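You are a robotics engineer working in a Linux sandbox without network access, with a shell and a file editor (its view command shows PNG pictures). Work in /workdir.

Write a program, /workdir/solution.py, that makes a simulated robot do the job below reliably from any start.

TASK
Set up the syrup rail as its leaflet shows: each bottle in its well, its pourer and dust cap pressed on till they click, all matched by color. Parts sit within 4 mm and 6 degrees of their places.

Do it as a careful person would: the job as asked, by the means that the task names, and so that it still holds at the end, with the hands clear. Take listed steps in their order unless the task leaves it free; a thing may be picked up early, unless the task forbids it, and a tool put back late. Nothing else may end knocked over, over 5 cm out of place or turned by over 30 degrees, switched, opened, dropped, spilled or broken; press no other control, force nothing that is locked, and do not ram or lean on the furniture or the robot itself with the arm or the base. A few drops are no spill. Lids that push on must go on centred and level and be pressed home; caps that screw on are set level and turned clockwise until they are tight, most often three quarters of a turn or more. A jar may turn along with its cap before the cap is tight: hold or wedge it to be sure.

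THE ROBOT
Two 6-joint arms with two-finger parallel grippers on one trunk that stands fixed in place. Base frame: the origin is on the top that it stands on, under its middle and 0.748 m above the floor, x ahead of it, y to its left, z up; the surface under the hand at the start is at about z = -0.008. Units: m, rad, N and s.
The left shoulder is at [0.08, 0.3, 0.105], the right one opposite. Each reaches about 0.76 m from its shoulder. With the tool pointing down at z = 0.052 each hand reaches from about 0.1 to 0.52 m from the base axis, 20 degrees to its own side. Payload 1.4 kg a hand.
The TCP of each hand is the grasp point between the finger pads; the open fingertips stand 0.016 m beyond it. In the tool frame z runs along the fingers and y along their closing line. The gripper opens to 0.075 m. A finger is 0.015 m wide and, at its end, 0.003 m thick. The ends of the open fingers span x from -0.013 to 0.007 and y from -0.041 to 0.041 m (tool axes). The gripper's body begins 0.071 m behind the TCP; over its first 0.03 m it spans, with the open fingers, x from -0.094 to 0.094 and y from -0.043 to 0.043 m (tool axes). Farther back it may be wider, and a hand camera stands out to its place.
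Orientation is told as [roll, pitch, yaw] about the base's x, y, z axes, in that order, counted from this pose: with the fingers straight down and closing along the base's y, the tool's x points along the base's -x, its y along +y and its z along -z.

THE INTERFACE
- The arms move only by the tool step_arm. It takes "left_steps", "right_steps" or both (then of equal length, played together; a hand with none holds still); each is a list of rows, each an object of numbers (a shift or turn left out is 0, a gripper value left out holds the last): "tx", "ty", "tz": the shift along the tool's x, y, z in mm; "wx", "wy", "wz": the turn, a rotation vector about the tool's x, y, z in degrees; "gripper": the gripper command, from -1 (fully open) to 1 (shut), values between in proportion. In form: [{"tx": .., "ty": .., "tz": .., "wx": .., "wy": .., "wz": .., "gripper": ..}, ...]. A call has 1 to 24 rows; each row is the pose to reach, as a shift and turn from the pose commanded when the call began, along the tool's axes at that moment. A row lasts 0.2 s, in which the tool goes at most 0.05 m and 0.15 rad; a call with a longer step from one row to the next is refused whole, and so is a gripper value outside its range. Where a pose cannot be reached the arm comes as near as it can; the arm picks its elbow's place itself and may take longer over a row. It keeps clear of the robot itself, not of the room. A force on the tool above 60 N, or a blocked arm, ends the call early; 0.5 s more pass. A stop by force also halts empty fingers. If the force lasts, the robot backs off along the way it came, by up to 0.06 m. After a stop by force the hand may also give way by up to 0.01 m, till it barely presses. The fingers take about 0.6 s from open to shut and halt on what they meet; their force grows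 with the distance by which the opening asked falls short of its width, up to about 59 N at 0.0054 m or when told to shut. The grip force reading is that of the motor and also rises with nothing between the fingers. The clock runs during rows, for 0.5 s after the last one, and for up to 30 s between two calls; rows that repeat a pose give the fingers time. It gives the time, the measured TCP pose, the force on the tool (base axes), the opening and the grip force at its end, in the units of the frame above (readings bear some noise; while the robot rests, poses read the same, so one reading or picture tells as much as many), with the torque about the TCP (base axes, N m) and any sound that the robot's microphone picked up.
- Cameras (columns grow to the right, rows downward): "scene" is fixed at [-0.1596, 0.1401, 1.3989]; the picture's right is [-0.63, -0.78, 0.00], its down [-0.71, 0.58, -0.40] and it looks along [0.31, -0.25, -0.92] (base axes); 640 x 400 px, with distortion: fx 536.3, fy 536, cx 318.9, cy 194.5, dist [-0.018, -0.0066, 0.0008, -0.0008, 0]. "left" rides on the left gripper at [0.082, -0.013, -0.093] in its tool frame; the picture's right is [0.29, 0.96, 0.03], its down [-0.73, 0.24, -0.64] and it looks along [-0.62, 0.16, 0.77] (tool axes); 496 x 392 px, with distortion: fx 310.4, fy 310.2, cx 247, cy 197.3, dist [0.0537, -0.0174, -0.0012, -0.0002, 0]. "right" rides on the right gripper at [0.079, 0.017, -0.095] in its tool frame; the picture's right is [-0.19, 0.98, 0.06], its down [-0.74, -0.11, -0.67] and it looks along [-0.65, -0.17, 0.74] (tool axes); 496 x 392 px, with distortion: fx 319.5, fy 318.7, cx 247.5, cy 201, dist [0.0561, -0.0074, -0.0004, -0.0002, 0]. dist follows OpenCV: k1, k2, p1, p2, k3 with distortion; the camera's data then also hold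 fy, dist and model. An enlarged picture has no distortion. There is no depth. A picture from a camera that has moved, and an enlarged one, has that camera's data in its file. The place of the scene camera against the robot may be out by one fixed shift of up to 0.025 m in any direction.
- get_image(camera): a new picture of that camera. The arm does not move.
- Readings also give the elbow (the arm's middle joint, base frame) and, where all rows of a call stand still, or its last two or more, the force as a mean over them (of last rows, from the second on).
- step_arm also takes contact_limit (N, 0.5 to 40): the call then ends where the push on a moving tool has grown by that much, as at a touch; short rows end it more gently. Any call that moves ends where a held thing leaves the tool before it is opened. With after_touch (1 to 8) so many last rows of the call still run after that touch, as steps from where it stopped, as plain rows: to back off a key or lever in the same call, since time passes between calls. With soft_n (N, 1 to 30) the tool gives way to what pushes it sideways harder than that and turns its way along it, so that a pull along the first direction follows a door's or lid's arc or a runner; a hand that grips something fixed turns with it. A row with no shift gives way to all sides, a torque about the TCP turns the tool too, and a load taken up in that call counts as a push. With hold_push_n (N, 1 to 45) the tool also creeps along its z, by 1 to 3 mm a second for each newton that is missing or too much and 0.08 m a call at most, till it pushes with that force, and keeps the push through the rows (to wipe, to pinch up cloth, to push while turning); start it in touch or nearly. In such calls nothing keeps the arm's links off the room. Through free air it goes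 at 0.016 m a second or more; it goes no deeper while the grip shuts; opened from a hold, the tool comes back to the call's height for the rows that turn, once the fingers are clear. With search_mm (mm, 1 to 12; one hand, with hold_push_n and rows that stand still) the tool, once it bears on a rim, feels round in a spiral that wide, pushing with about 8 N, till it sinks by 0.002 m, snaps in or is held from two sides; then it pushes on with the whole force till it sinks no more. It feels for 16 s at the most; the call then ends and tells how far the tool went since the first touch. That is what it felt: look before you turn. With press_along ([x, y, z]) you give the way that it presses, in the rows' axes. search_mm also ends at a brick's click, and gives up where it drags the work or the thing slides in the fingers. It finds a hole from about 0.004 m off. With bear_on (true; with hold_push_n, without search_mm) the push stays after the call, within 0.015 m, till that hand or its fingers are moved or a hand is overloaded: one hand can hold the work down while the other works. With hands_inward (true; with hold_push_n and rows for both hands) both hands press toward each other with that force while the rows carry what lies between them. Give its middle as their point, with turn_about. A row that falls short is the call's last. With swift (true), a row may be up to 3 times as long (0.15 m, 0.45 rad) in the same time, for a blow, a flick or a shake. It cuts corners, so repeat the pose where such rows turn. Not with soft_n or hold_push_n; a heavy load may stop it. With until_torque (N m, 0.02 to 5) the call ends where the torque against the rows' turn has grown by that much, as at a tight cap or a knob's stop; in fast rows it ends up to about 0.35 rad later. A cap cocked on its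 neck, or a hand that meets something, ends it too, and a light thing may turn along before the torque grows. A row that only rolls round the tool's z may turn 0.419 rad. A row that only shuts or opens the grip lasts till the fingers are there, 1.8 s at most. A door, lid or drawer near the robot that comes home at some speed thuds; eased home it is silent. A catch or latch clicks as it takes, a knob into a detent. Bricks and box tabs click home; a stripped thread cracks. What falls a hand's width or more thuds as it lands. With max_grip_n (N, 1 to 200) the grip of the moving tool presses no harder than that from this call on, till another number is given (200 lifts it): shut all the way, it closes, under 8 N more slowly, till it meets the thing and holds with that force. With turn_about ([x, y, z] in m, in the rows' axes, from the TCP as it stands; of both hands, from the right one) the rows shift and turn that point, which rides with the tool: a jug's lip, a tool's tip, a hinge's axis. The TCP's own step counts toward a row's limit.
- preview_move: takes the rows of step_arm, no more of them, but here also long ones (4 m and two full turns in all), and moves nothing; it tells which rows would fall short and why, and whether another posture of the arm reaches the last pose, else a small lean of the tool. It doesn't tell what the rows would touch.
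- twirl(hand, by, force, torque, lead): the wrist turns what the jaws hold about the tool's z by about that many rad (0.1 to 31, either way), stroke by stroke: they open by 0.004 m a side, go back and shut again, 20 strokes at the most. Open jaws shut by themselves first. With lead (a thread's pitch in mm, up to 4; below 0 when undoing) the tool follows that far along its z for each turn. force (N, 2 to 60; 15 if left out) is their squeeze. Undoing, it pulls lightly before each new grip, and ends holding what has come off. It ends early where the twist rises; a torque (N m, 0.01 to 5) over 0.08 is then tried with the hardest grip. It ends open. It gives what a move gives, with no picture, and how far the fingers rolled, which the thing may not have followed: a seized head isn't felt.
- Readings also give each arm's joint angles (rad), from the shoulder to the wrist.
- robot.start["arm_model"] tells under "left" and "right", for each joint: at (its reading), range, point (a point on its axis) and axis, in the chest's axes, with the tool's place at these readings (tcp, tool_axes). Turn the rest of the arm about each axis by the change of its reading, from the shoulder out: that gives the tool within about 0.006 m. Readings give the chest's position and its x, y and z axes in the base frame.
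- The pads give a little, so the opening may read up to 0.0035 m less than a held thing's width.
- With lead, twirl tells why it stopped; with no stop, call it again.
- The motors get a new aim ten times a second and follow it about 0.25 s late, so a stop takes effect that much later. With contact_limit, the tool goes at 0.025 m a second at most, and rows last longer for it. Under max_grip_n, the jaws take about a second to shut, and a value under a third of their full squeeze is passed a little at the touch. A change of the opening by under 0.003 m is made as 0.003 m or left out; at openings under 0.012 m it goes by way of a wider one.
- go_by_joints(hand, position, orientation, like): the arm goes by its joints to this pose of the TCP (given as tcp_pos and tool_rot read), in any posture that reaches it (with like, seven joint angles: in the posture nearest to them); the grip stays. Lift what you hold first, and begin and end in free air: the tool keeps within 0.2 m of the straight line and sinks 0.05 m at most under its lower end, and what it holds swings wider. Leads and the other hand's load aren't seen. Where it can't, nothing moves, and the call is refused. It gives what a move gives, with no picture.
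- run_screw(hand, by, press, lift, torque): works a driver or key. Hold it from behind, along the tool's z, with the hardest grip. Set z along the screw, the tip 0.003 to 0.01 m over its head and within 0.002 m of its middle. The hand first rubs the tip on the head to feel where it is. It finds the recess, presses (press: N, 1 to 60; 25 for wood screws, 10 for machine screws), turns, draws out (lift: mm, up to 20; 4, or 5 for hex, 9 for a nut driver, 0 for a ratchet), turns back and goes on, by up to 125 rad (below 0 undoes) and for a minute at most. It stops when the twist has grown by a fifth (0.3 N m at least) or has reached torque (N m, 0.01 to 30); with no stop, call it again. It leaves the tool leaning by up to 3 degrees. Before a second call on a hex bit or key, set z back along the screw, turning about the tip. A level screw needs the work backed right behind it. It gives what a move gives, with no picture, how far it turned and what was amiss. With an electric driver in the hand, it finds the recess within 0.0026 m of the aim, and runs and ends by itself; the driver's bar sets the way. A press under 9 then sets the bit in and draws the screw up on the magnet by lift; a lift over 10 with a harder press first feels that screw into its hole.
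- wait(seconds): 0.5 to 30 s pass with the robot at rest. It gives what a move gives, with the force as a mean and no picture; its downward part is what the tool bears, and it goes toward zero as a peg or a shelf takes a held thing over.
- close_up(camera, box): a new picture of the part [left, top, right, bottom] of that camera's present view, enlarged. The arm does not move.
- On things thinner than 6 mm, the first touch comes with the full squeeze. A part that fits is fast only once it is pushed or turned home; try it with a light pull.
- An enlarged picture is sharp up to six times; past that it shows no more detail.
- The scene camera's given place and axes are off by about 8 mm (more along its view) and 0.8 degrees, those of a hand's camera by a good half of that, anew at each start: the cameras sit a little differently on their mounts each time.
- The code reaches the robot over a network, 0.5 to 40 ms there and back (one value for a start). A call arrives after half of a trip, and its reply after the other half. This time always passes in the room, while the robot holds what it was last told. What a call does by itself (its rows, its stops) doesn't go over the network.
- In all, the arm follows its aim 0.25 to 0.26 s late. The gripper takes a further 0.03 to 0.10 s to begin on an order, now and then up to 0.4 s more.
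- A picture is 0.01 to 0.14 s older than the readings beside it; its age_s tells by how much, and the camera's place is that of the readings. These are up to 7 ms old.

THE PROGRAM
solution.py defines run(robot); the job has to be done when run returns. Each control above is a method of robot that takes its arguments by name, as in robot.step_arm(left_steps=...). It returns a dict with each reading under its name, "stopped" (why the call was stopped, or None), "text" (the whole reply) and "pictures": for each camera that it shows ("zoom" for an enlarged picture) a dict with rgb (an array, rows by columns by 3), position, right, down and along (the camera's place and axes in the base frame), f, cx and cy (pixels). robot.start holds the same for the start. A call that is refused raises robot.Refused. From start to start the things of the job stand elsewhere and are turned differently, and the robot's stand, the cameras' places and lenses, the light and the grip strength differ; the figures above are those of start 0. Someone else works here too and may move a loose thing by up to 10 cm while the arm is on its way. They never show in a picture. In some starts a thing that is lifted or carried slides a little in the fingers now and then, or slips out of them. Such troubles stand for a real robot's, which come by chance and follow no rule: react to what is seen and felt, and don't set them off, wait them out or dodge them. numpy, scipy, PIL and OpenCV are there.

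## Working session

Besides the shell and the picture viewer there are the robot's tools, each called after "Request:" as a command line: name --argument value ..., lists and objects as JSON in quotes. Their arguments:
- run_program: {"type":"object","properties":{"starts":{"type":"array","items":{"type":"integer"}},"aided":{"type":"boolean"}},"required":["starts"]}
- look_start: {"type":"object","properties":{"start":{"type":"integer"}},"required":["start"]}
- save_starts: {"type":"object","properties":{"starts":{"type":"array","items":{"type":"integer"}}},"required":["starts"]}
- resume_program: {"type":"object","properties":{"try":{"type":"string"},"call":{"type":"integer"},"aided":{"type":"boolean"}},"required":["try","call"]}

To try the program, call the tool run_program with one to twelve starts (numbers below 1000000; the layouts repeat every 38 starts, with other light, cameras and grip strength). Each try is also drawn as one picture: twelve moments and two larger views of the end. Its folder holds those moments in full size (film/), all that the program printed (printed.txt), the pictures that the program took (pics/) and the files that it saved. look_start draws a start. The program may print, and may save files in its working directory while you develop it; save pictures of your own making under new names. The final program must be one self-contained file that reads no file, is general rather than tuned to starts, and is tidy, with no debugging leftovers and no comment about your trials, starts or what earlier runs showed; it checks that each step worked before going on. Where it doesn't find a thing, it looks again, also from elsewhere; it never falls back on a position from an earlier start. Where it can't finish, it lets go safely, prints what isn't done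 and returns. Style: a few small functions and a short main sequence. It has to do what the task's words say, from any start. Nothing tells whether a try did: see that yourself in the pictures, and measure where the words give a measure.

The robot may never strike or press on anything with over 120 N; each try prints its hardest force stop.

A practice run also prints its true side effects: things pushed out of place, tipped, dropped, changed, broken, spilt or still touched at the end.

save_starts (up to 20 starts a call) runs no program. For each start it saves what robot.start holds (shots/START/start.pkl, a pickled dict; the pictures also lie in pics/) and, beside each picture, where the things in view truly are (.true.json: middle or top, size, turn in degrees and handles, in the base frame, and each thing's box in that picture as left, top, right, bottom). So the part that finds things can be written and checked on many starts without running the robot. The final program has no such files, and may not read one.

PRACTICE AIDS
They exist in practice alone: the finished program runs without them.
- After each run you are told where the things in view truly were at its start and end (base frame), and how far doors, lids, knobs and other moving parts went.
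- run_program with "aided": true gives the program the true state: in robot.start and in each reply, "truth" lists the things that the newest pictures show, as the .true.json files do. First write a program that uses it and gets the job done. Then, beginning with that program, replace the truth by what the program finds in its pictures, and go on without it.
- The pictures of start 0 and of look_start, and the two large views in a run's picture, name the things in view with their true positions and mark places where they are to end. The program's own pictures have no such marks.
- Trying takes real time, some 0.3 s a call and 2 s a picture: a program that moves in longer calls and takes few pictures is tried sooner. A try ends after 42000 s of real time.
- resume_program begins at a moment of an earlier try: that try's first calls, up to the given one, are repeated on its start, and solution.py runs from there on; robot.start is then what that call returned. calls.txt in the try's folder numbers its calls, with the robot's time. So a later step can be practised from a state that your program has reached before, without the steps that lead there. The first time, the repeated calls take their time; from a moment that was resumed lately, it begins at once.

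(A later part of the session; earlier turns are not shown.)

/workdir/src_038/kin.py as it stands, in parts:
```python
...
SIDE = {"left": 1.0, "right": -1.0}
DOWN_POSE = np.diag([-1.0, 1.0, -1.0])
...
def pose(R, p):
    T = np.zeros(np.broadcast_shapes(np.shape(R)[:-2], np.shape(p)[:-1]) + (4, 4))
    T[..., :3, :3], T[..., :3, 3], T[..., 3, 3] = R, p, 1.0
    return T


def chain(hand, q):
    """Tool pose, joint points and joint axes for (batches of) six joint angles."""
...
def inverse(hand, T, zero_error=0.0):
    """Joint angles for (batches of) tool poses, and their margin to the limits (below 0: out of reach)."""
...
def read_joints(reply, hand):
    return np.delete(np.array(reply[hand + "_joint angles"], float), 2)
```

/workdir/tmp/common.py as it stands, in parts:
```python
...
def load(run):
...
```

Request:
run_program --starts '[56,64,70,1900,1902,1903,1904,1907,1909,1928,1933,1937]'

```text
start 56: the simulator could not run this start; take another

start 64: the program ran to its end; ended at 2118 s after 1223 calls; force stops 0; side effects: none; picture: runs/038_start64/film.png
truly, at the start (base frame, m): syrup rail middle [0.296, 0.14, 0.019], turned -118.0 degrees; mint bottle middle [0.492, 0.37, 0.019], turned -81.0 degrees; grenadine bottle middle [0.087, 0.48, 0.019], turned -68.0 degrees; curacao bottle middle [0.307, 0.513, 0.069], turned -143.0 degrees; green pourer middle [0.418, -0.204, 0.038], turned -45.0 degrees; green dust cap middle [0.328, -0.143, 0.021], turned 99.0 degrees; red pourer middle [0.353, 0.016, 0.014], turned -176.0 degrees; red dust cap middle [0.307, -0.264, 0.012], turned 15.0 degrees; yellow pourer middle [0.462, -0.308, 0.011], turned 44.0 degrees; yellow dust cap middle [0.223, -0.07, 0.005],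 turned -166.0 degrees; blue pourer middle [0.514, -0.152, 0.014], turned -110.0 degrees; blue dust cap middle [0.322, -0.198, 0.012], turned 32.0 degrees; pourer board middle [0.367, -0.185, 0.011], turned -80.0 degrees; syrup bottle board middle [0.295, 0.418, 0.006], turned -83.0 degrees; syrup rail leaflet middle [0.565, 0.133, 0.131], turned -83.0 degrees; green t-shirt middle [0.556, -0.536, 0.039], its own corners (two of the hem, then the upper outer ends) [[0.417, -0.506, 0.0], [0.555, -0.518, -0.001], [0.478, -0.621, 0.001], [0.479, -0.465, -0.001]], the middle of its top edge [0.696, -0.531, 0.007], 13% lying open
truly, at the end (base frame, m): syrup rail middle [0.296, 0.14, 0.019], turned -118.0 degrees; mint bottle middle [0.343, 0.226, 0.072], turned -135.0 degrees; grenadine bottle middle [0.311, 0.169, 0.072], turned -61.0 degrees; honey bottle middle [0.28, 0.113, 0.072], turned 137.0 degrees; curacao bottle middle [0.25, 0.055, 0.072], turned -122.0 degrees; green pourer middle [0.343, 0.226, 0.149], turned -60.0 degrees; green dust cap middle [0.343, 0.226, 0.171], turned 163.0 degrees; red pourer middle [0.311, 0.169, 0.149], turned -156.0 degrees; red dust cap middle [0.311, 0.169, 0.171], turned -155.0 degrees; yellow pourer middle [0.058, -0.024, 0.014], turned 147.0 degrees; yellow dust cap middle [0.223, -0.07, 0.005], turned -166.0 degrees; blue pourer middle [0.25, 0.055, 0.149], turned 32.0 degrees; blue dust cap middle [0.25, 0.055, 0.171], turned -91.0 degrees; syrup bottle board middle [0.295, 0.418, 0.006], turned -83.0 degrees; folded green t-shirt middle [0.186, -0.548, 0.026]; folded green t-shirt middle [0.184, -0.539, 0.007]
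Not finished: the yellow pourer is not home.
Not finished: the yellow cap is not home.

start 70: the program ran to its end; ended at 1963 s after 1378 calls; force stops 0; side effects: none; picture: runs/038_start70/film.png
truly, at the start (base frame, m): syrup rail middle [0.342, -0.106, 0.021], turned 44.0 degrees; mint bottle middle [0.513, 0.267, 0.02], turned -84.0 degrees; honey bottle middle [0.283, 0.186, 0.071], turned -74.0 degrees; curacao bottle middle [0.378, 0.281, 0.071], turned 68.0 degrees; green pourer middle [0.426, -0.389, 0.039], turned 0.0 degrees; green dust cap middle [0.282, -0.359, 0.006], turned -157.0 degrees; red pourer middle [0.497, -0.159, 0.013], turned -140.0 degrees; red dust cap middle [0.32, -0.477, 0.011], turned -117.0 degrees; yellow pourer middle [0.515, -0.448, 0.02], turned 124.0 degrees; yellow dust cap middle [0.341, -0.281, 0.022], turned 70.0 degrees; blue pourer middle [0.489, -0.303, 0.013], turned -22.0 degrees; blue dust cap middle [0.294, -0.417, 0.006], turned 127.0 degrees; syrup bottle board middle [0.331, 0.233, 0.007], turned -90.0 degrees; folded green t-shirt middle [0.253, -0.724, 0.028]; folded green t-shirt middle [0.261, -0.72, 0.009]; pourer board middle [0.399, -0.37, 0.013], turned -74.0 degrees
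truly, at the end (base frame, m): syrup rail middle [0.342, -0.106, 0.021], turned 44.0 degrees; mint bottle middle [0.269, -0.176, 0.075], turned 102.0 degrees; grenadine bottle middle [0.318, -0.129, 0.075], turned -85.0 degrees; honey bottle middle [0.366, -0.082, 0.075], turned -115.0 degrees; curacao bottle middle [0.414, -0.037, 0.075], turned -7.0 degrees; green pourer middle [0.269, -0.176, 0.153], turned -12.0 degrees; green dust cap middle [0.269, -0.176, 0.176], turned -164.0 degrees; red pourer middle [0.318, -0.129, 0.153], turned 11.0 degrees; red dust cap middle [0.318, -0.129, 0.176], turned -132.0 degrees; yellow pourer middle [0.366, -0.082, 0.153], turned 82.0 degrees; yellow dust cap middle [0.366, -0.082, 0.176], turned 115.0 degrees; blue pourer middle [0.414, -0.037, 0.153], turned 143.0 degrees; blue dust cap middle [0.414, -0.037, 0.176], turned -172.0 degrees; pourer board middle [0.399, -0.37, 0.013], turned -74.0 degrees; syrup bottle board middle [0.33, 0.233, 0.007], turned -90.0 degrees; folded green t-shirt middle [0.253, -0.724, 0.028]

start 1900: the program ran to its end; ended at 1471 s after 1054 calls; force stops 0; side effects: none; picture: runs/038_start1900/film.png
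truly, at the start (base frame, m): syrup rail middle [0.296, -0.191, 0.014], turned -106.0 degrees; mint bottle middle [0.376, 0.011, 0.064], turned 25.0 degrees; grenadine bottle middle [0.225, 0.116, 0.057], turned 3.0 degrees; honey bottle middle [0.284, 0.036, 0.064], turned 117.0 degrees; curacao bottle middle [0.451, 0.185, 0.057], turned 37.0 degrees; green pourer middle [0.22, -0.538, 0.016], turned 145.0 degrees; green dust cap middle [0.19, -0.486, 0.007], turned -152.0 degrees; red pourer middle [0.25, -0.427, 0.013], turned 165.0 degrees; red dust cap middle [0.119, -0.601, 0.007], turned -57.0 degrees; yellow pourer middle [0.308, -0.634, 0.006], turned -102.0 degrees; yellow dust cap middle [0.148, -0.378, 0.003], turned 93.0 degrees; blue pourer middle [0.311, -0.498, 0.013], turned 138.0 degrees; blue dust cap middle [0.171, -0.542, 0.007], turned 57.0 degrees; syrup rail leaflet middle [0.511, -0.196, 0.116], turned -105.0 degrees; syrup bottle board middle [0.343, 0.07, 0.0], turned -105.0 degrees; pourer board middle [0.205, -0.519, 0.006], turned -102.0 degrees
truly, at the end (base frame, m): syrup rail middle [0.296, -0.191, 0.014], turned -106.0 degrees; mint bottle middle [0.323, -0.094, 0.068], turned -56.0 degrees; grenadine bottle middle [0.305, -0.158, 0.068], turned 101.0 degrees; honey bottle middle [0.288, -0.223, 0.068], turned -148.0 degrees; curacao bottle middle [0.269, -0.286, 0.068], turned 54.0 degrees; green pourer middle [0.323, -0.094, 0.146], turned 177.0 degrees; green dust cap middle [0.323, -0.094, 0.169], turned -156.0 degrees; red pourer middle [0.305, -0.158, 0.146], turned -166.0 degrees; red dust cap middle [0.305, -0.158, 0.169], turned -166.0 degrees; yellow pourer middle [0.288, -0.223, 0.146], turned -126.0 degrees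; yellow dust cap middle [0.288, -0.223, 0.169], turned 158.0 degrees; blue pourer middle [0.269, -0.286, 0.146], turned 141.0 degrees; blue dust cap middle [0.269, -0.286, 0.169], turned 172.0 degrees; pourer board middle [0.205, -0.519, 0.006], turned -102.0 degrees; syrup rail leaflet middle [0.511, -0.196, 0.116], turned -105.0 degrees; syrup bottle board middle [0.343, 0.069, 0.0], turned -105.0 degrees

start 1902: the program ran to its end; ended at 1572 s after 1146 calls; force stops 0; side effects: none; picture: runs/038_start1902/film.png
truly, at the start (base frame, m): syrup rail middle [0.301, 0.08, 0.022], turned -68.0 degrees; mint bottle middle [0.368, 0.306, 0.067], turned -152.0 degrees; grenadine bottle middle [0.177, 0.413, 0.075], turned 61.0 degrees; honey bottle middle [0.323, 0.399, 0.075], turned 127.0 degrees; curacao bottle middle [0.195, 0.338, 0.075], turned 78.0 degrees; green pourer middle [0.33, -0.295, 0.021], turned -177.0 degrees; green dust cap middle [0.271, -0.206, 0.014], turned 159.0 degrees; red pourer middle [0.384, -0.2, 0.041], turned -131.0 degrees; red dust cap middle [0.258, -0.392, 0.011], turned -48.0 degrees; yellow pourer middle [0.504, -0.276, 0.013], turned -143.0 degrees; yellow dust cap middle [0.295, -0.154, 0.014], turned -162.0 degrees; blue pourer middle [0.365, -0.165, 0.042], turned 52.0 degrees; blue dust cap middle [0.245, -0.264, 0.014], turned 101.0 degrees; pourer board middle [0.324, -0.257, 0.013], turned -84.0 degrees; syrup bottle board middle [0.259, 0.369, 0.007], turned -110.0 degrees; syrup rail leaflet middle [0.565, 0.109, 0.13], turned -85.0 degrees
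truly, at the end (base frame, m): syrup rail middle [0.301, 0.08, 0.022], turned -68.0 degrees; mint bottle middle [0.26, 0.178, 0.079], turned 157.0 degrees; grenadine bottle middle [0.289, 0.114, 0.079], turned -97.0 degrees; honey bottle middle [0.313, 0.047, 0.079], turned 74.0 degrees; curacao bottle middle [0.342, -0.016, 0.079], turned -16.0 degrees; green pourer middle [0.26, 0.178, 0.161], turned -93.0 degrees; green dust cap middle [0.26, 0.178, 0.185], turned -132.0 degrees; red pourer middle [0.289, 0.114, 0.161], turned -124.0 degrees; red dust cap middle [0.289, 0.114, 0.185], turned -172.0 degrees; yellow pourer middle [0.313, 0.047, 0.161], turned -136.0 degrees; yellow dust cap middle [0.313, 0.047, 0.185], turned -136.0 degrees; blue pourer middle [0.342, -0.016, 0.161], turned 34.0 degrees; blue dust cap middle [0.342, -0.016, 0.185], turned -142.0 degrees; syrup bottle board middle [0.259, 0.369, 0.007], turned -110.0 degrees; folded green t-shirt middle [0.177, -0.624, 0.027]; pourer board middle [0.324, -0.257, 0.013], turned -84.0 degrees

start 1903: the program ran to its end; ended at 1689 s after 1244 calls; force stops 0; side effects: none; picture: runs/038_start1903/film.png
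truly, at the start (base frame, m): syrup rail middle [0.363, -0.033, 0.019], turned -79.0 degrees; mint bottle middle [0.378, 0.187, 0.069], turned 130.0 degrees; grenadine bottle middle [0.394, 0.421, 0.018], turned -15.0 degrees; honey bottle middle [0.285, 0.204, 0.069], turned -95.0 degrees; curacao bottle middle [0.465, 0.231, 0.061], turned -19.0 degrees; green pourer middle [0.38, -0.391, 0.038], turned 159.0 degrees; green dust cap middle [0.303, -0.333, 0.012], turned -45.0 degrees; red pourer middle [0.39, -0.257, 0.018], turned -70.0 degrees; red dust cap middle [0.241, -0.482, 0.008], turned -151.0 degrees; yellow pourer middle [0.38, -0.486, 0.011], turned -1.0 degrees; yellow dust cap middle [0.246, -0.219, 0.005], turned 90.0 degrees; blue pourer middle [0.401, -0.324, 0.018], turned -140.0 degrees; blue dust cap middle [0.264, -0.443, 0.012], turned -21.0 degrees; syrup bottle board middle [0.34, 0.242, 0.005], turned -100.0 degrees; pourer board middle [0.329, -0.373, 0.011], turned -79.0 degrees; syrup rail leaflet middle [0.58, -0.137, 0.127], turned -88.0 degrees
truly, at the end (base frame, m): syrup rail middle [0.363, -0.033, 0.019], turned -79.0 degrees; mint bottle middle [0.344, 0.064, 0.072], turned 103.0 degrees; grenadine bottle middle [0.357, -0.001, 0.072], turned -72.0 degrees; honey bottle middle [0.37, -0.064, 0.072], turned -60.0 degrees; curacao bottle middle [0.383, -0.129, 0.072], turned 9.0 degrees; yellow pourer middle [0.37, -0.064, 0.149], turned -108.0 degrees; yellow dust cap middle [0.37, -0.064, 0.172], turned -150.0 degrees; blue pourer middle [0.383, -0.129, 0.149], turned -116.0 degrees; blue dust cap middle [0.383, -0.129, 0.172], turned -173.0 degrees; pourer board middle [0.329, -0.374, 0.011], turned -79.0 degrees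; syrup bottle board middle [0.336, 0.241, 0.005], turned -101.0 degrees; folded green t-shirt middle [0.141, -0.707, 0.026]; folded green t-shirt middle [0.145, -0.699, 0.007]

start 1904: the program ran to its end; ended at 2060 s after 1483 calls; force stops 0; side effects: none; picture: runs/038_start1904/film.png
truly, at the start (base frame, m): syrup rail middle [0.34, -0.112, 0.022], turned -95.0 degrees; mint bottle middle [0.277, 0.164, 0.077], turned 3.0 degrees; grenadine bottle middle [0.411, 0.228, 0.077], turned 138.0 degrees; honey bottle middle [0.376, 0.129, 0.077], turned 1.0 degrees; curacao bottle middle [0.312, 0.263, 0.077], turned 28.0 degrees; green pourer middle [0.413, -0.484, 0.021], turned -107.0 degrees; green dust cap middle [0.246, -0.368, 0.014], turned -35.0 degrees; red pourer middle [0.41, -0.352, 0.021], turned -154.0 degrees; red dust cap middle [0.231, -0.555, 0.014], turned -68.0 degrees; yellow pourer middle [0.366, -0.615, 0.016], turned -111.0 degrees; yellow dust cap middle [0.307, -0.325, 0.014], turned -125.0 degrees; blue pourer middle [0.339, -0.427, 0.021], turned 170.0 degrees; blue dust cap middle [0.176, -0.411, 0.006], turned -18.0 degrees; syrup bottle board middle [0.344, 0.196, 0.006], turned -109.0 degrees; folded green t-shirt middle [0.103, -0.74, 0.026]; folded green t-shirt middle [0.11, -0.735, 0.007]
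truly, at the end (base frame, m): syrup rail middle [0.34, -0.112, 0.022], turned -95.0 degrees; mint bottle middle [0.348, -0.001, 0.082], turned -88.0 degrees; grenadine bottle middle [0.342, -0.074, 0.082], turned 67.0 degrees; honey bottle middle [0.336, -0.15, 0.082], turned 36.0 degrees; curacao bottle middle [0.331, -0.224, 0.082], turned 40.0 degrees; green pourer middle [0.348, -0.001, 0.168], turned 148.0 degrees; green dust cap middle [0.348, -0.001, 0.193], turned -151.0 degrees; red pourer middle [0.342, -0.074, 0.168], turned 136.0 degrees; red dust cap middle [0.342, -0.074, 0.193], turned 172.0 degrees; yellow pourer middle [0.336, -0.15, 0.168], turned 81.0 degrees; yellow dust cap middle [0.336, -0.15, 0.193], turned 120.0 degrees; blue pourer middle [0.331, -0.224, 0.168], turned -167.0 degrees; blue dust cap middle [0.331, -0.224, 0.193], turned -94.0 degrees; pourer board middle [0.317, -0.443, 0.013], turned -100.0 degrees; syrup bottle board middle [0.344, 0.196, 0.006], turned -109.0 degrees; folded green t-shirt middle [0.103, -0.74, 0.026]

start 1907: the program ran to its end; ended at 1775 s after 1269 calls; force stops 0; side effects: none; picture: runs/038_start1907/film.png
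truly, at the start (base frame, m): syrup rail middle [0.302, -0.06, 0.018], turned 20.0 degrees; mint bottle middle [0.448, 0.122, 0.071], turned -93.0 degrees; grenadine bottle middle [0.348, 0.294, 0.071], turned -166.0 degrees; honey bottle middle [0.192, 0.13, 0.018], turned -87.0 degrees; curacao bottle middle [0.601, 0.19, 0.018], turned 79.0 degrees; green pourer middle [0.303, -0.475, 0.037], turned 6.0 degrees; green dust cap middle [0.175, -0.395, 0.003], turned 166.0 degrees; red pourer middle [0.495, -0.462, 0.01], turned -39.0 degrees; red dust cap middle [0.158, -0.437, 0.003], turned 149.0 degrees; yellow pourer middle [0.236, -0.53, 0.018], turned 107.0 degrees; yellow dust cap middle [0.218, -0.276, 0.003], turned -46.0 degrees; blue pourer middle [0.35, -0.411, 0.038], turned -169.0 degrees; blue dust cap middle [0.211, -0.411, 0.02], turned 141.0 degrees; syrup bottle board middle [0.409, 0.181, 0.003], turned -102.0 degrees; pourer board middle [0.292, -0.419, 0.009], turned -112.0 degrees; folded green t-shirt middle [0.021, -0.7, 0.024]
truly, at the end (base frame, m): syrup rail middle [0.302, -0.06, 0.018], turned 20.0 degrees; mint bottle middle [0.203, -0.096, 0.075], turned 109.0 degrees; grenadine bottle middle [0.269, -0.072, 0.075], turned 36.0 degrees; honey bottle middle [0.336, -0.048, 0.075], turned -106.0 degrees; curacao bottle middle [0.402, -0.024, 0.075], turned -12.0 degrees; green pourer middle [0.203, -0.096, 0.158], turned 77.0 degrees; green dust cap middle [0.203, -0.096, 0.182], turned -106.0 degrees; red pourer middle [0.269, -0.072, 0.158], turned -29.0 degrees; red dust cap middle [0.269, -0.072, 0.182], turned -155.0 degrees; yellow pourer middle [0.336, -0.048, 0.158], turned -92.0 degrees; yellow dust cap middle [0.336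, -0.048, 0.182], turned -83.0 degrees; blue pourer middle [0.402, -0.024, 0.158], turned -147.0 degrees; blue dust cap middle [0.402, -0.024, 0.182], turned 117.0 degrees; pourer board middle [0.293, -0.419, 0.01], turned -112.0 degrees; syrup bottle board middle [0.409, 0.181, 0.003], turned -102.0 degrees

start 1909: the program ran to its end; ended at 2189 s after 1622 calls; force stops 0; side effects: none; picture: runs/038_start1909/film.png
truly, at the start (base frame, m): syrup rail middle [0.294, -0.199, 0.021], turned 14.0 degrees; mint bottle middle [0.458, -0.066, 0.067], turned -92.0 degrees; grenadine bottle middle [0.379, 0.258, 0.021], turned 3.0 degrees; honey bottle middle [0.354, 0.008, 0.076], turned -72.0 degrees; curacao bottle middle [0.591, 0.129, 0.021], turned -84.0 degrees; green pourer middle [0.216, -0.625, 0.02], turned -57.0 degrees; green dust cap middle [0.148, -0.464, 0.014], turned 121.0 degrees; red pourer middle [0.361, -0.441, 0.013], turned -59.0 degrees; red dust cap middle [0.118, -0.611, 0.014], turned -44.0 degrees; yellow pourer middle [0.236, -0.682, 0.02], turned 67.0 degrees; yellow dust cap middle [0.222, -0.398, 0.005], turned 77.0 degrees; blue pourer middle [0.353, -0.538, 0.013], turned -55.0 degrees; blue dust cap middle [0.129, -0.581, 0.014], turned 110.0 degrees; syrup rail leaflet middle [0.553, -0.297, 0.129], turned -103.0 degrees; syrup bottle board middle [0.401, 0.063, 0.006], turned -85.0 degrees; pourer board middle [0.219, -0.547, 0.013], turned -113.0 degrees
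truly, at the end (base frame, m): syrup rail middle [0.294, -0.199, 0.021], turned 14.0 degrees; mint bottle middle [0.19, -0.225, 0.08], turned -125.0 degrees; grenadine bottle middle [0.26, -0.208, 0.08], turned 178.0 degrees; honey bottle middle [0.328, -0.19, 0.08], turned 162.0 degrees; curacao bottle middle [0.399, -0.174, 0.08], turned 135.0 degrees; green pourer middle [0.19, -0.225, 0.164], turned 122.0 degrees; green dust cap middle [0.19, -0.225, 0.188], turned 118.0 degrees; red pourer middle [0.26, -0.208, 0.164], turned 164.0 degrees; red dust cap middle [0.26, -0.208, 0.188], turned 99.0 degrees; yellow pourer middle [0.328, -0.19, 0.164], turned -76.0 degrees; yellow dust cap middle [0.328, -0.19, 0.188], turned 168.0 degrees; blue pourer middle [0.399, -0.174, 0.164], turned -129.0 degrees; blue dust cap middle [0.399, -0.174, 0.188], turned -107.0 degrees; pourer board middle [0.219, -0.547, 0.013], turned -113.0 degrees; syrup rail leaflet middle [0.553, -0.297, 0.129], turned -103.0 degrees

start 1928: the simulator could not run this start; take another

start 1933: the simulator could not run this start; take another

start 1937: the program ran to its end; ended at 1794 s after 1252 calls; force stops 0; side effects: none; picture: runs/038_start1937/film.png
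truly, at the start (base frame, m): syrup rail middle [0.298, -0.263, 0.018], turned -89.0 degrees; mint bottle middle [0.381, -0.011, 0.067], turned 75.0 degrees; grenadine bottle middle [0.188, 0.145, 0.017], turned -103.0 degrees; honey bottle middle [0.23, -0.034, 0.06], turned -82.0 degrees; curacao bottle middle [0.558, 0.048, 0.017], turned 77.0 degrees; green pourer middle [0.238, -0.632, 0.017], turned 178.0 degrees; green dust cap middle [0.128, -0.548, 0.011], turned -150.0 degrees; red pourer middle [0.322, -0.442, 0.012], turned -9.0 degrees; red dust cap middle [0.05, -0.608, 0.003], turned 147.0 degrees; yellow pourer middle [0.178, -0.709, 0.012], turned -110.0 degrees; yellow dust cap middle [0.137, -0.396, 0.003], turned 172.0 degrees; blue pourer middle [0.278, -0.549, 0.017], turned 86.0 degrees; blue dust cap middle [0.141, -0.616, 0.011], turned -65.0 degrees; syrup rail leaflet middle [0.505, -0.285, 0.128], turned -109.0 degrees; syrup bottle board middle [0.353, 0.049, 0.004], turned -109.0 degrees; pourer board middle [0.177, -0.563, 0.01], turned -103.0 degrees
truly, at the end (base frame, m): syrup rail middle [0.298, -0.263, 0.018], turned -89.0 degrees; mint bottle middle [0.295, -0.165, 0.071], turned 155.0 degrees; grenadine bottle middle [0.298, -0.23, 0.071], turned 170.0 degrees; honey bottle middle [0.299, -0.296, 0.071], turned -29.0 degrees; curacao bottle middle [0.3, -0.361, 0.071], turned 27.0 degrees; green pourer middle [0.295, -0.165, 0.148], turned -176.0 degrees; green dust cap middle [0.295, -0.165, 0.17], turned -102.0 degrees; red pourer middle [0.298, -0.23, 0.148], turned 50.0 degrees; red dust cap middle [0.298, -0.23, 0.17], turned 69.0 degrees; yellow pourer middle [0.299, -0.296, 0.148], turned 118.0 degrees; yellow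 dust cap middle [0.299, -0.296, 0.17], turned 166.0 degrees; blue pourer middle [0.3, -0.361, 0.148], turned 156.0 degrees; blue dust cap middle [0.3, -0.361, 0.17], turned 121.0 degrees; pourer board middle [0.177, -0.563, 0.01], turned -103.0 degrees; syrup rail leaflet middle [0.511, -0.275, 0.128], turned -109.0 degrees
```

View /workdir/runs/038_start64/film.png

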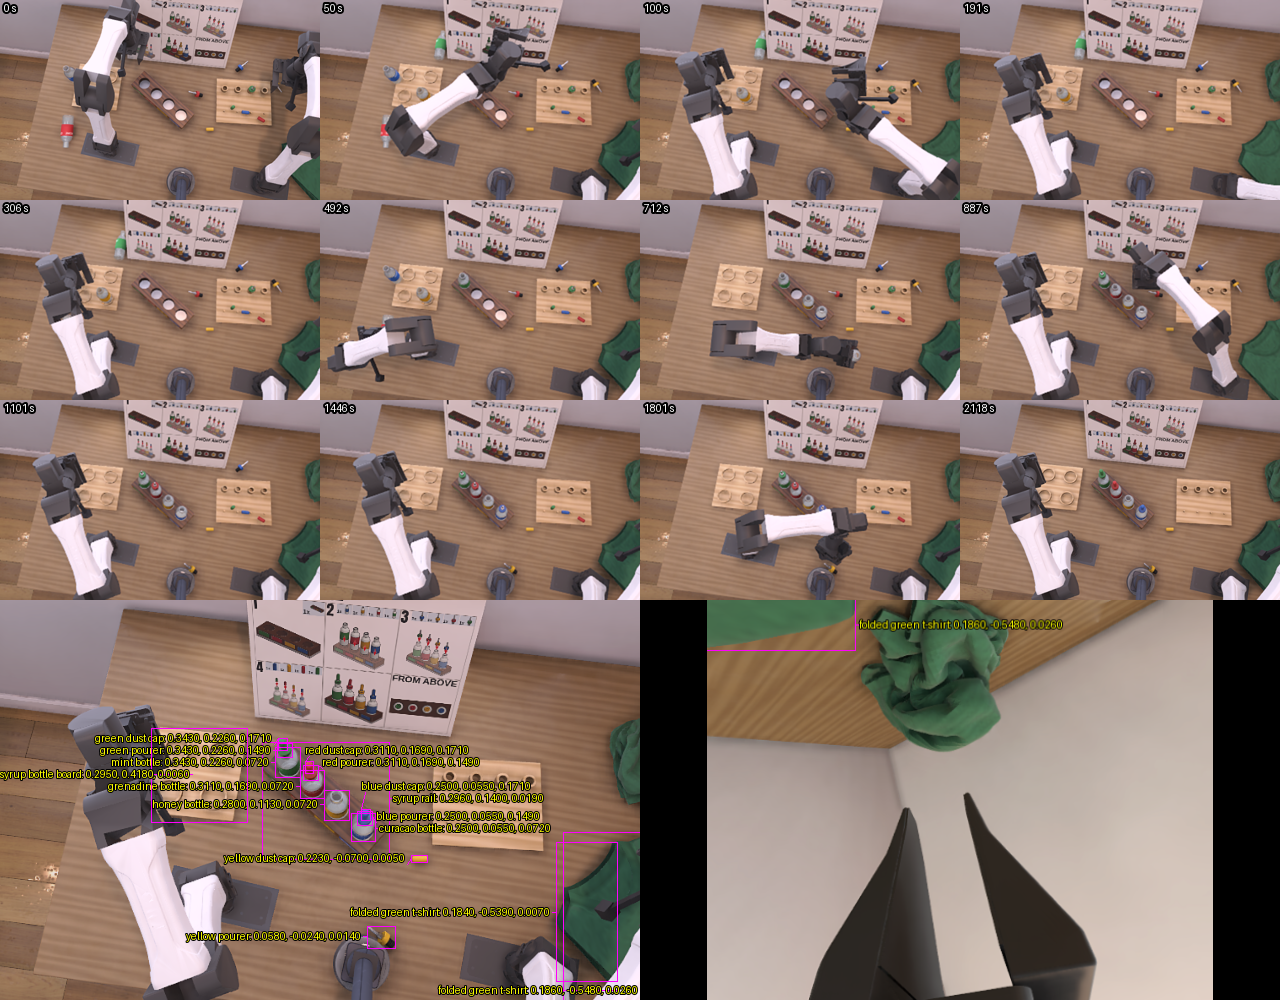

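```bash
cd /workdir && cat tmp/mont.py | head -30; cat tmp/common.py | head -20; ls runs/038_start1903/film | tail -1; python - <<'EOF'
import glob,os,json,numpy as np
fs=sorted(glob.glob('/workdir/runs/038_start64/pics/*_zoom.json'), key=lambda f:int(os.path.basename(f).split('_')[0]))
calls=[l.split() for l in open('/workdir/runs/038_start64/calls.txt') if 'close_up' in l]
print(len(fs),len(calls))
for f,c in zip(fs,calls):
    j=json.load(open(f)); p=np.array(j['position']); a=np.array(j['along'])
    if 900<float(c[1])<1500 and j['f']>400:
        import cv2; im=cv2.imread(f[:-5]+'.png'); h,w=im.shape[:2]
        a=a+np.array(j['right'])*(w/2-j['cx'])/j['f']+np.array(j['down'])*(h/2-j['cy'])/j['f']
        print(os.path.basename(f)[:-10],c[0],c[1],(p+a*(0.012-p[2])/a[2])[:2].round(2),end=' | ')
EOF
```

```text
import sys,cv2,numpy as np
def mont(files,out,cols=3,scale=1.0,labels=None):
    ims=[cv2.imread(f) if isinstance(f,str) else f for f in files]
    h=max(i.shape[0] for i in ims);w=max(i.shape[1] for i in ims)
    rows=(len(ims)+cols-1)//cols
    M=np.zeros((rows*h,cols*w,3),np.uint8)
    for k,i in enumerate(ims):
        i=i.copy()
        l=labels[k] if labels else (files[k][-28:] if isinstance(files[k],str) else str(k))
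        cv2.putText(i,l,(3,14),0,0.45,(0,0,0),3);cv2.putText(i,l,(3,14),0,0.45,(255,255,255),1)
        M[k//cols*h:k//cols*h+i.shape[0],k%cols*w:k%cols*w+i.shape[1]]=i
    if scale!=1: M=cv2.resize(M,None,fx=scale,fy=scale,interpolation=cv2.INTER_AREA if scale<1 else cv2.INTER_CUBIC)
    cv2.imwrite(out,M)
if __name__=='__main__':
    mont(sys.argv[4:],sys.argv[1],int(sys.argv[2]),float(sys.argv[3]))
import sys,pickle,glob,time,types,os
sys.path[:0]=['/workdir/tmp']
os.environ.setdefault('OMP_NUM_THREADS','1');os.environ.setdefault('OPENBLAS_NUM_THREADS','1')
from mont import mont
for _f in ['kin','arm','calib','shapes','see','room','plan','job','debug']:
    _p=f'/workdir/src/{_f}.py'
    if os.path.exists(_p): exec(compile(open(_p).read(),_p,'exec'))
np.set_printoptions(precision=2,suppress=True,linewidth=220)
def P(d):
    p=Picture.__new__(Picture); p.__dict__.update(d); p.__dict__.setdefault('hand','scene'); return p
def load(run):
    d=pickle.load(open(run+'/log.pkl','rb'))
    for k in('scene','sweep','cal'): d[k]=[P(x) for x in d[k]]
    arms={}
    for h in SIDE:
        a=Arm.__new__(Arm); a.name=h; a.told_mount=a.mount=d['mount'][h]; a.zero_error=np.zeros(6); a.give=GIVE; arms[h]=a
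        if 'arms' in d: a.__dict__.update(d['arms'][h])
    d['arms']=arms
    d['close']=[P(x) for x in d.get('close',[])]
    for p in d['scene']: p.blocks=[]
11_1689s.png
271 271
701 648 902.5 [0.36 0.07] | 706 653 908.9 [0.2  0.38] | 709 656 912.0 [ 0.6  -1.27] | 715 662 918.5 [ 0.3  -0.18] | 716 663 918.7 [ 0.55 -6.74] | 718 665 920.7 [ 0.3  -0.15] | 719 666 920.9 [ 0.29 -0.92] | 739 685 956.7 [ 0.47 -0.32] | 743 689 959.6 [ 0.47 -0.31] | 754 700 970.0 [ 0.47 -0.31] | 756 702 972.2 [ 0.47 -0.31] | 760 706 978.7 [ 0.56 -0.25] | 776 721 1008.1 [ 0.14 -0.01] | 781 726 1012.5 [ 0.14 -0.02] | 794 739 1027.2 [ 0.14 -0.02] | 803 747 1041.0 [ 0.06 -0.03] | 808 752 1046.1 [ 0.06 -0.02] | 832 774 1175.3 [ 0.52 -0.15] | 836 778 1178.2 [ 0.52 -0.15] | 848 790 1187.5 [ 0.52 -0.16] | 850 792 1189.6 [ 0.52 -0.15] | 855 797 1197.8 [ 0.54 -0.18] | 869 811 1218.1 [ 0.09 -0.34] | 870 812 1218.4 [1.08 2.54] | 872 814 1220.2 [ 0.11 -0.3 ] | 873 815 1220.5 [-2.77 -8.36] | 893 834 1257.9 [ 0.07 -0.02] | 898 839 1262.0 [ 0.06 -0.02] | 922 862 1343.7 [ 0.07 -0.01] | 926 866 1346.6 [ 0.06 -0.01] | 949 888 1411.9 [ 0.06 -0.02] | 954 893 1415.7 [ 0.05 -0.02] | 976 914 1499.0 [ 0.05 -0.02] | 
```

```bash
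cd /workdir && D=runs/038_start64/pics; ls $D | sort -n | awk -F_ '$1>=755 && $1<=810' | grep png | tr '\n' ' '; sed -n '706,753p' runs/038_start64/calls.txt | awk '{printf "%s:%s:%s ",$1,$2,substr($4,1,4)}'; python tmp/mont.py tmp/a.png 4 0.7 $(ls $D | sort -n | awk -F_ -v D=$D '$1>=760 && $1<=809 && /png/{print D"/"$0}') runs/038_start1903/film/11_1689s.png
```

```text
756_zoom.png 760_zoom.png 776_zoom.png 777_zoom.png 781_zoom.png 782_zoom.png 794_zoom.png 795_zoom.png 803_zoom.png 804_zoom.png 808_zoom.png 809_zoom.png 706:978.7:clos 707:981.1:step 708:984.0:step 709:985.2:step 710:986.3:step 711:989.0:step 712:990.8:step 713:991.5:step 714:994.0:step 715:994.8:go_b 716:995.5:go_b 717:1001.0:step 718:1004.2:step 719:1006.8:step 720:1008.1:wait 721:1008.1:clos 722:1008.1:clos 723:1010.2:step 724:1011.1:step 725:1012.5:wait 726:1012.5:clos 727:1012.5:clos 728:1017.0:step 729:1019.3:step 730:1019.3:prev 731:1019.4:prev 732:1019.4:prev 733:1019.4:prev 734:1020.4:step 735:1023.1:step 736:1024.2:step 737:1025.4:step 738:1027.1:step 739:1027.2:clos 740:1027.2:clos 741:1028.2:go_b 742:1028.9:go_b 743:1034.5:step 744:1038.1:step 745:1039.6:step 746:1041.0:wait 747:1041.0:clos 748:1041.0:clos 749:1043.6:step 750:1044.8:step 751:1046.1:wait 752:1046.1:clos 753:1046.2:clos 
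```

View /workdir/tmp/a.png

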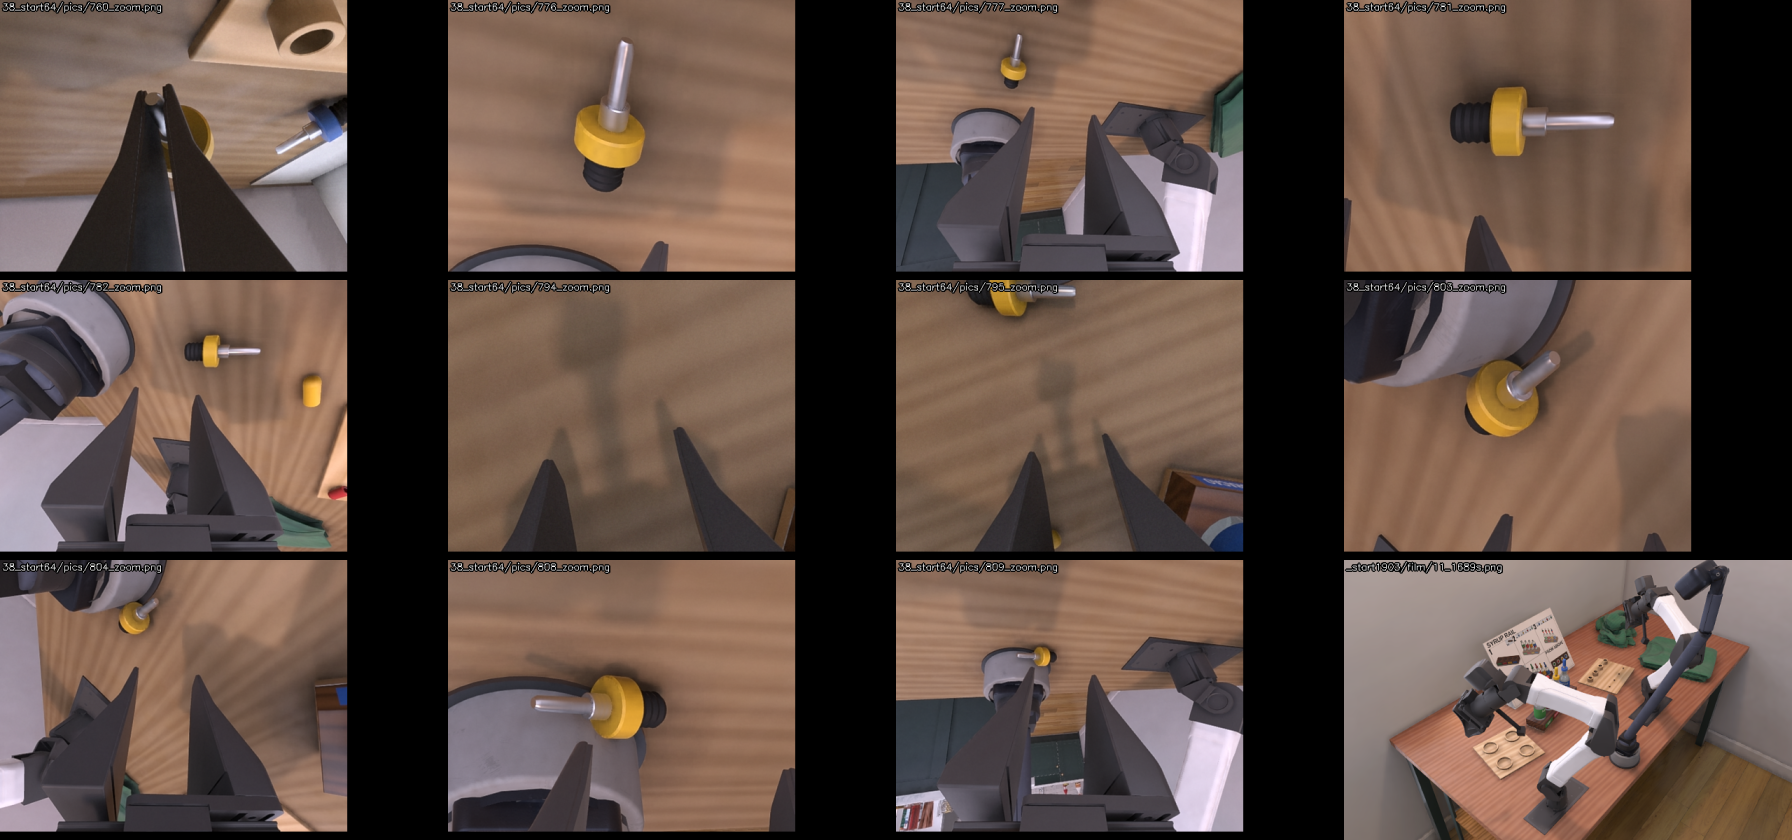

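```bash
cd /workdir && sed -n '753,1010p' runs/038_start64/calls.txt | awk '{k=substr($4,1,4); if(k==p){n++}else{if(p!="")printf "%s×%d ",p,n; if(k=="prev")printf "[%s@%s]",$1,$2; p=k;n=1}}'; echo; python tmp/mont.py tmp/a.png 4 0.6 $(ls runs/038_start1903/pics | sort -n | awk -v D=runs/038_start1903/pics '/png/{print D"/"$0}' | tail -8)
cat > solution.py <<'EOF'
EOF
cat src/kin.py src/arm.py > solution.py; cat >> solution.py <<'EOF'

def run(robot):
    for hand in SIDE:
        q0 = read_joints(robot.start, hand); T0 = chain(hand, q0)[0]
        for lean in (0.0, 0.4):
          for yaw in (0, 90, 180, 270):
            line = []
            for x in (0.05, 0.06, 0.07, 0.08, 0.1, 0.12, 0.14, 0.17):
                T = pose(Rot.from_euler("y", lean).as_matrix() @ Rot.from_euler("z", np.radians(yaw)).as_matrix() @ DOWN_POSE, [x, 0, 0.03])
                q, m = inverse(hand, T)
                if m < 0: line.append("-"); continue
                s = np.linalg.inv(T0) @ T
                row = dict(zip(("tx", "ty", "tz", "wx", "wy", "wz"), np.r_[s[:3, 3] * 1000, Rot.from_matrix(s[:3, :3]).as_rotvec(degrees=True)].tolist()))
                t = robot.preview_move(**{hand + "_steps": [row]})["text"]
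                line.append("X" if "no clear posture" in t else "o")
            print(hand, lean, yaw, *line)
EOF
```

```text
clos×1 step×2 [756@1057.6]prev×14 go_b×2 step×1 wait×1 clos×2 step×1 wait×1 clos×2 [780@1180.1]prev×4 step×6 clos×1 step×1 clos×1 step×4 clos×1 step×2 wait×1 clos×1 step×2 wait×1 clos×1 step×5 clos×2 step×1 clos×2 step×12 go_b×2 step×3 wait×1 clos×2 step×2 wait×1 clos×2 [841@1264.9]prev×3 step×2 [846@1283.2]prev×11 go_b×2 step×2 wait×1 clos×2 step×1 wait×1 clos×2 [868@1349.8]prev×1 step×2 [871@1359.5]prev×13 go_b×2 step×1 wait×1 clos×2 step×2 wait×1 clos×2 [895@1419.8]prev×3 step×1 [899@1446.3]prev×11 go_b×2 step×1 wait×1 clos×2 step×1 wait×1 clos×2 [920@1505.7]prev×1 step×1 [922@1516.1]prev×11 step×7 clos×1 step×1 clos×1 step×1 go_b×2 step×2 go_b×2 step×2 wait×1 clos×2 step×1 wait×1 clos×2 step×3 [962@1695.8]prev×5 step×7 clos×1 step×1 clos×1 step×1 go_b×2 step×2 go_b×2 step×4 wait×1 clos×2 step×1 wait×1 clos×2 step×1 [996@1789.5]prev×4 step×8 clos×1 step×1 
```

Request:
resume_program --try "038_start64" --call 2

```text
start 64: the program ran to its end; ended at 4 s after 96 calls; force stops 0; side effects: none; picture: runs/039_start64/film.png
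truly, at the start (base frame, m): syrup rail middle [0.296, 0.14, 0.019], turned -118.0 degrees; mint bottle middle [0.492, 0.37, 0.019], turned -81.0 degrees; grenadine bottle middle [0.087, 0.48, 0.019], turned -68.0 degrees; curacao bottle middle [0.307, 0.513, 0.069], turned -143.0 degrees; green pourer middle [0.418, -0.204, 0.038], turned -45.0 degrees; green dust cap middle [0.328, -0.143, 0.021], turned 99.0 degrees; red pourer middle [0.353, 0.016, 0.014], turned -176.0 degrees; red dust cap middle [0.307, -0.264, 0.012], turned 15.0 degrees; yellow pourer middle [0.462, -0.308, 0.011], turned 44.0 degrees; yellow dust cap middle [0.223, -0.07, 0.005], turned -166.0 degrees; blue pourer middle [0.514, -0.152, 0.014], turned -110.0 degrees; blue dust cap middle [0.322, -0.198, 0.012], turned 32.0 degrees; pourer board middle [0.367, -0.185, 0.011], turned -80.0 degrees; syrup bottle board middle [0.295, 0.418, 0.006], turned -83.0 degrees; syrup rail leaflet middle [0.565, 0.133, 0.131], turned -83.0 degrees; green t-shirt middle [0.556, -0.536, 0.039], its own corners (two of the hem, then the upper outer ends) [[0.417, -0.506, 0.0], [0.555, -0.518, -0.001], [0.478, -0.621, 0.001], [0.479, -0.465, -0.001]], the middle of its top edge [0.696, -0.531, 0.007], 13% lying open
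truly, at the end (base frame, m): syrup rail middle [0.296, 0.14, 0.019], turned -118.0 degrees; mint bottle middle [0.492, 0.37, 0.019], turned -81.0 degrees; grenadine bottle middle [0.087, 0.48, 0.019], turned -68.0 degrees; curacao bottle middle [0.307, 0.513, 0.069], turned -143.0 degrees; green pourer middle [0.418, -0.204, 0.038], turned -45.0 degrees; green dust cap middle [0.328, -0.143, 0.021], turned 99.0 degrees; red pourer middle [0.353, 0.016, 0.014], turned -176.0 degrees; red dust cap middle [0.307, -0.264, 0.012], turned 15.0 degrees; yellow pourer middle [0.462, -0.308, 0.011], turned 44.0 degrees; yellow dust cap middle [0.223, -0.07, 0.005], turned -166.0 degrees; blue pourer middle [0.514, -0.152, 0.014], turned -110.0 degrees; blue dust cap middle [0.322, -0.198, 0.012], turned 32.0 degrees; pourer board middle [0.367, -0.185, 0.011], turned -80.0 degrees; syrup bottle board middle [0.295, 0.418, 0.006], turned -83.0 degrees; syrup rail leaflet middle [0.565, 0.133, 0.131], turned -83.0 degrees; green t-shirt middle [0.556, -0.536, 0.039], its own corners (two of the hem, then the upper outer ends) [[0.417, -0.506, 0.0], [0.555, -0.518, -0.001], [0.478, -0.621, 0.001], [0.479, -0.465, -0.001]], the middle of its top edge [0.696, -0.531, 0.007], 13% lying open
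left 0.0 0 X X X X X o o o
left 0.0 90 - - - - - - - -
left 0.0 180 X X X X X X o o
left 0.0 270 X X X X o o o o
left 0.4 0 o o o o o o o o
left 0.4 90 - - - - - - - -
left 0.4 180 X X o o o o o o
left 0.4 270 X X X X o o o o
right 0.0 0 X X X X X o o o
right 0.0 90 X X X X o o o o
right 0.0 180 X X X X X X o o
right 0.0 270 - - - - - - - -
right 0.4 0 o o o o o o o o
right 0.4 90 X X X X o o o o
right 0.4 180 X X X o o o o o
right 0.4 270 - - - - - - - -
```

View /workdir/tmp/a.png

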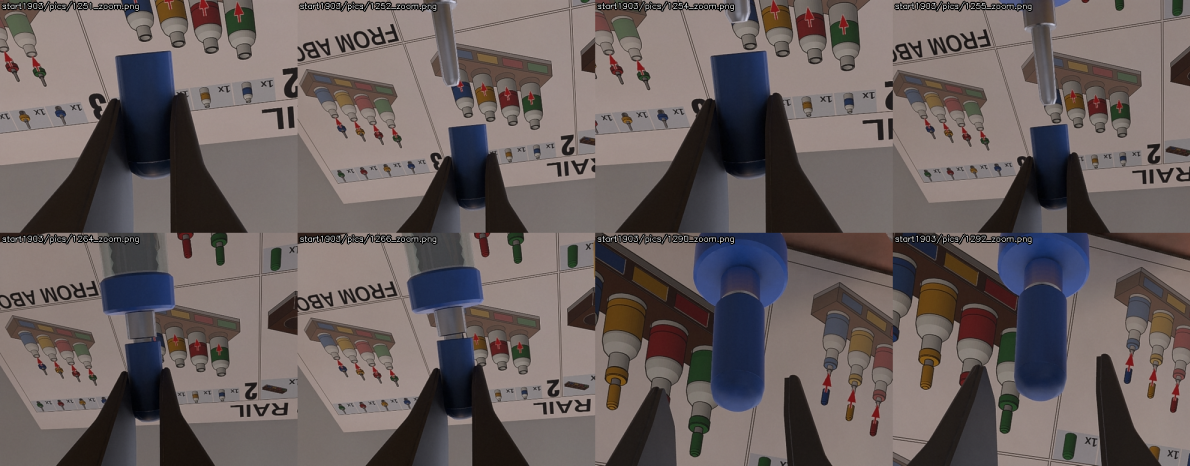

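```bash
cd /workdir && python - <<'EOF'
t=open('solution.py').read()
t=t.replace('''    for hand in SIDE:
        q0 = read_joints''','''    for hand, g in (("left", 0.5), ("left", -0.1)):
        print(robot.step_arm(left_steps=[{"gripper": g}])["left_width"])
        q0 = read_joints''').replace('(0.05, 0.06, 0.07, 0.08, 0.1, 0.12, 0.14, 0.17)','(0.04, 0.05, 0.06, 0.065, 0.07, 0.08, 0.09, 0.1, 0.11, 0.12, 0.13)').replace('(0, 90, 180, 270)','(0, 180, 270)')
open('solution.py','w').write(t)
EOF
```

```text
(no output)
```

Request:
resume_program --try "038_start64" --call 2

```text
start 64: the program ran to its end; ended at 8 s after 134 calls; force stops 0; side effects: none; picture: runs/040_start64/film.png
truly, at the start (base frame, m): syrup rail middle [0.296, 0.14, 0.019], turned -118.0 degrees; mint bottle middle [0.492, 0.37, 0.019], turned -81.0 degrees; grenadine bottle middle [0.087, 0.48, 0.019], turned -68.0 degrees; curacao bottle middle [0.307, 0.513, 0.069], turned -143.0 degrees; green pourer middle [0.418, -0.204, 0.038], turned -45.0 degrees; green dust cap middle [0.328, -0.143, 0.021], turned 99.0 degrees; red pourer middle [0.353, 0.016, 0.014], turned -176.0 degrees; red dust cap middle [0.307, -0.264, 0.012], turned 15.0 degrees; yellow pourer middle [0.462, -0.308, 0.011], turned 44.0 degrees; yellow dust cap middle [0.223, -0.07, 0.005], turned -166.0 degrees; blue pourer middle [0.514, -0.152, 0.014], turned -110.0 degrees; blue dust cap middle [0.322, -0.198, 0.012], turned 32.0 degrees; pourer board middle [0.367, -0.185, 0.011], turned -80.0 degrees; syrup bottle board middle [0.295, 0.418, 0.006], turned -83.0 degrees; syrup rail leaflet middle [0.565, 0.133, 0.131], turned -83.0 degrees; green t-shirt middle [0.556, -0.536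, 0.039], its own corners (two of the hem, then the upper outer ends) [[0.417, -0.506, 0.0], [0.555, -0.518, -0.001], [0.478, -0.621, 0.001], [0.479, -0.465, -0.001]], the middle of its top edge [0.696, -0.531, 0.007], 13% lying open
truly, at the end (base frame, m): syrup rail middle [0.296, 0.14, 0.019], turned -118.0 degrees; mint bottle middle [0.492, 0.37, 0.019], turned -81.0 degrees; grenadine bottle middle [0.087, 0.48, 0.019], turned -68.0 degrees; curacao bottle middle [0.307, 0.513, 0.069], turned -143.0 degrees; green pourer middle [0.418, -0.204, 0.038], turned -45.0 degrees; green dust cap middle [0.328, -0.143, 0.021], turned 99.0 degrees; red pourer middle [0.353, 0.016, 0.014], turned -176.0 degrees; red dust cap middle [0.307, -0.264, 0.012], turned 15.0 degrees; yellow pourer middle [0.462, -0.308, 0.011], turned 44.0 degrees; yellow dust cap middle [0.223, -0.07, 0.005], turned -166.0 degrees; blue pourer middle [0.514, -0.152, 0.014], turned -110.0 degrees; blue dust cap middle [0.322, -0.198, 0.012], turned 32.0 degrees; pourer board middle [0.367, -0.185, 0.011], turned -80.0 degrees; syrup bottle board middle [0.295, 0.418, 0.006], turned -83.0 degrees; syrup rail leaflet middle [0.565, 0.133, 0.131], turned -83.0 degrees; green t-shirt middle [0.556, -0.536, 0.039], its own corners (two of the hem, then the upper outer ends) [[0.417, -0.506, 0.0], [0.555, -0.518, -0.001], [0.478, -0.621, 0.001], [0.479, -0.465, -0.001]], the middle of its top edge [0.696, -0.531, 0.007], 13% lying open
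0.0189
left 0.0 0 X X X X X X X X o o o
left 0.0 180 X X X X X X X X X X o
left 0.0 270 X X X X X o o o o o o
left 0.4 0 X X o o o o o o o o o
left 0.4 180 X X X X X o o o o o o
left 0.4 270 X X X X o o o o o o o
0.041
left 0.0 0 X X X X X X X X o o o
left 0.0 180 X X X X X X X X X X o
left 0.0 270 X X X X X X o o o o o
left 0.4 0 X X o o o o o o o o o
left 0.4 180 X X X X o o o o o o o
left 0.4 270 X X X X X o o o o o o
```

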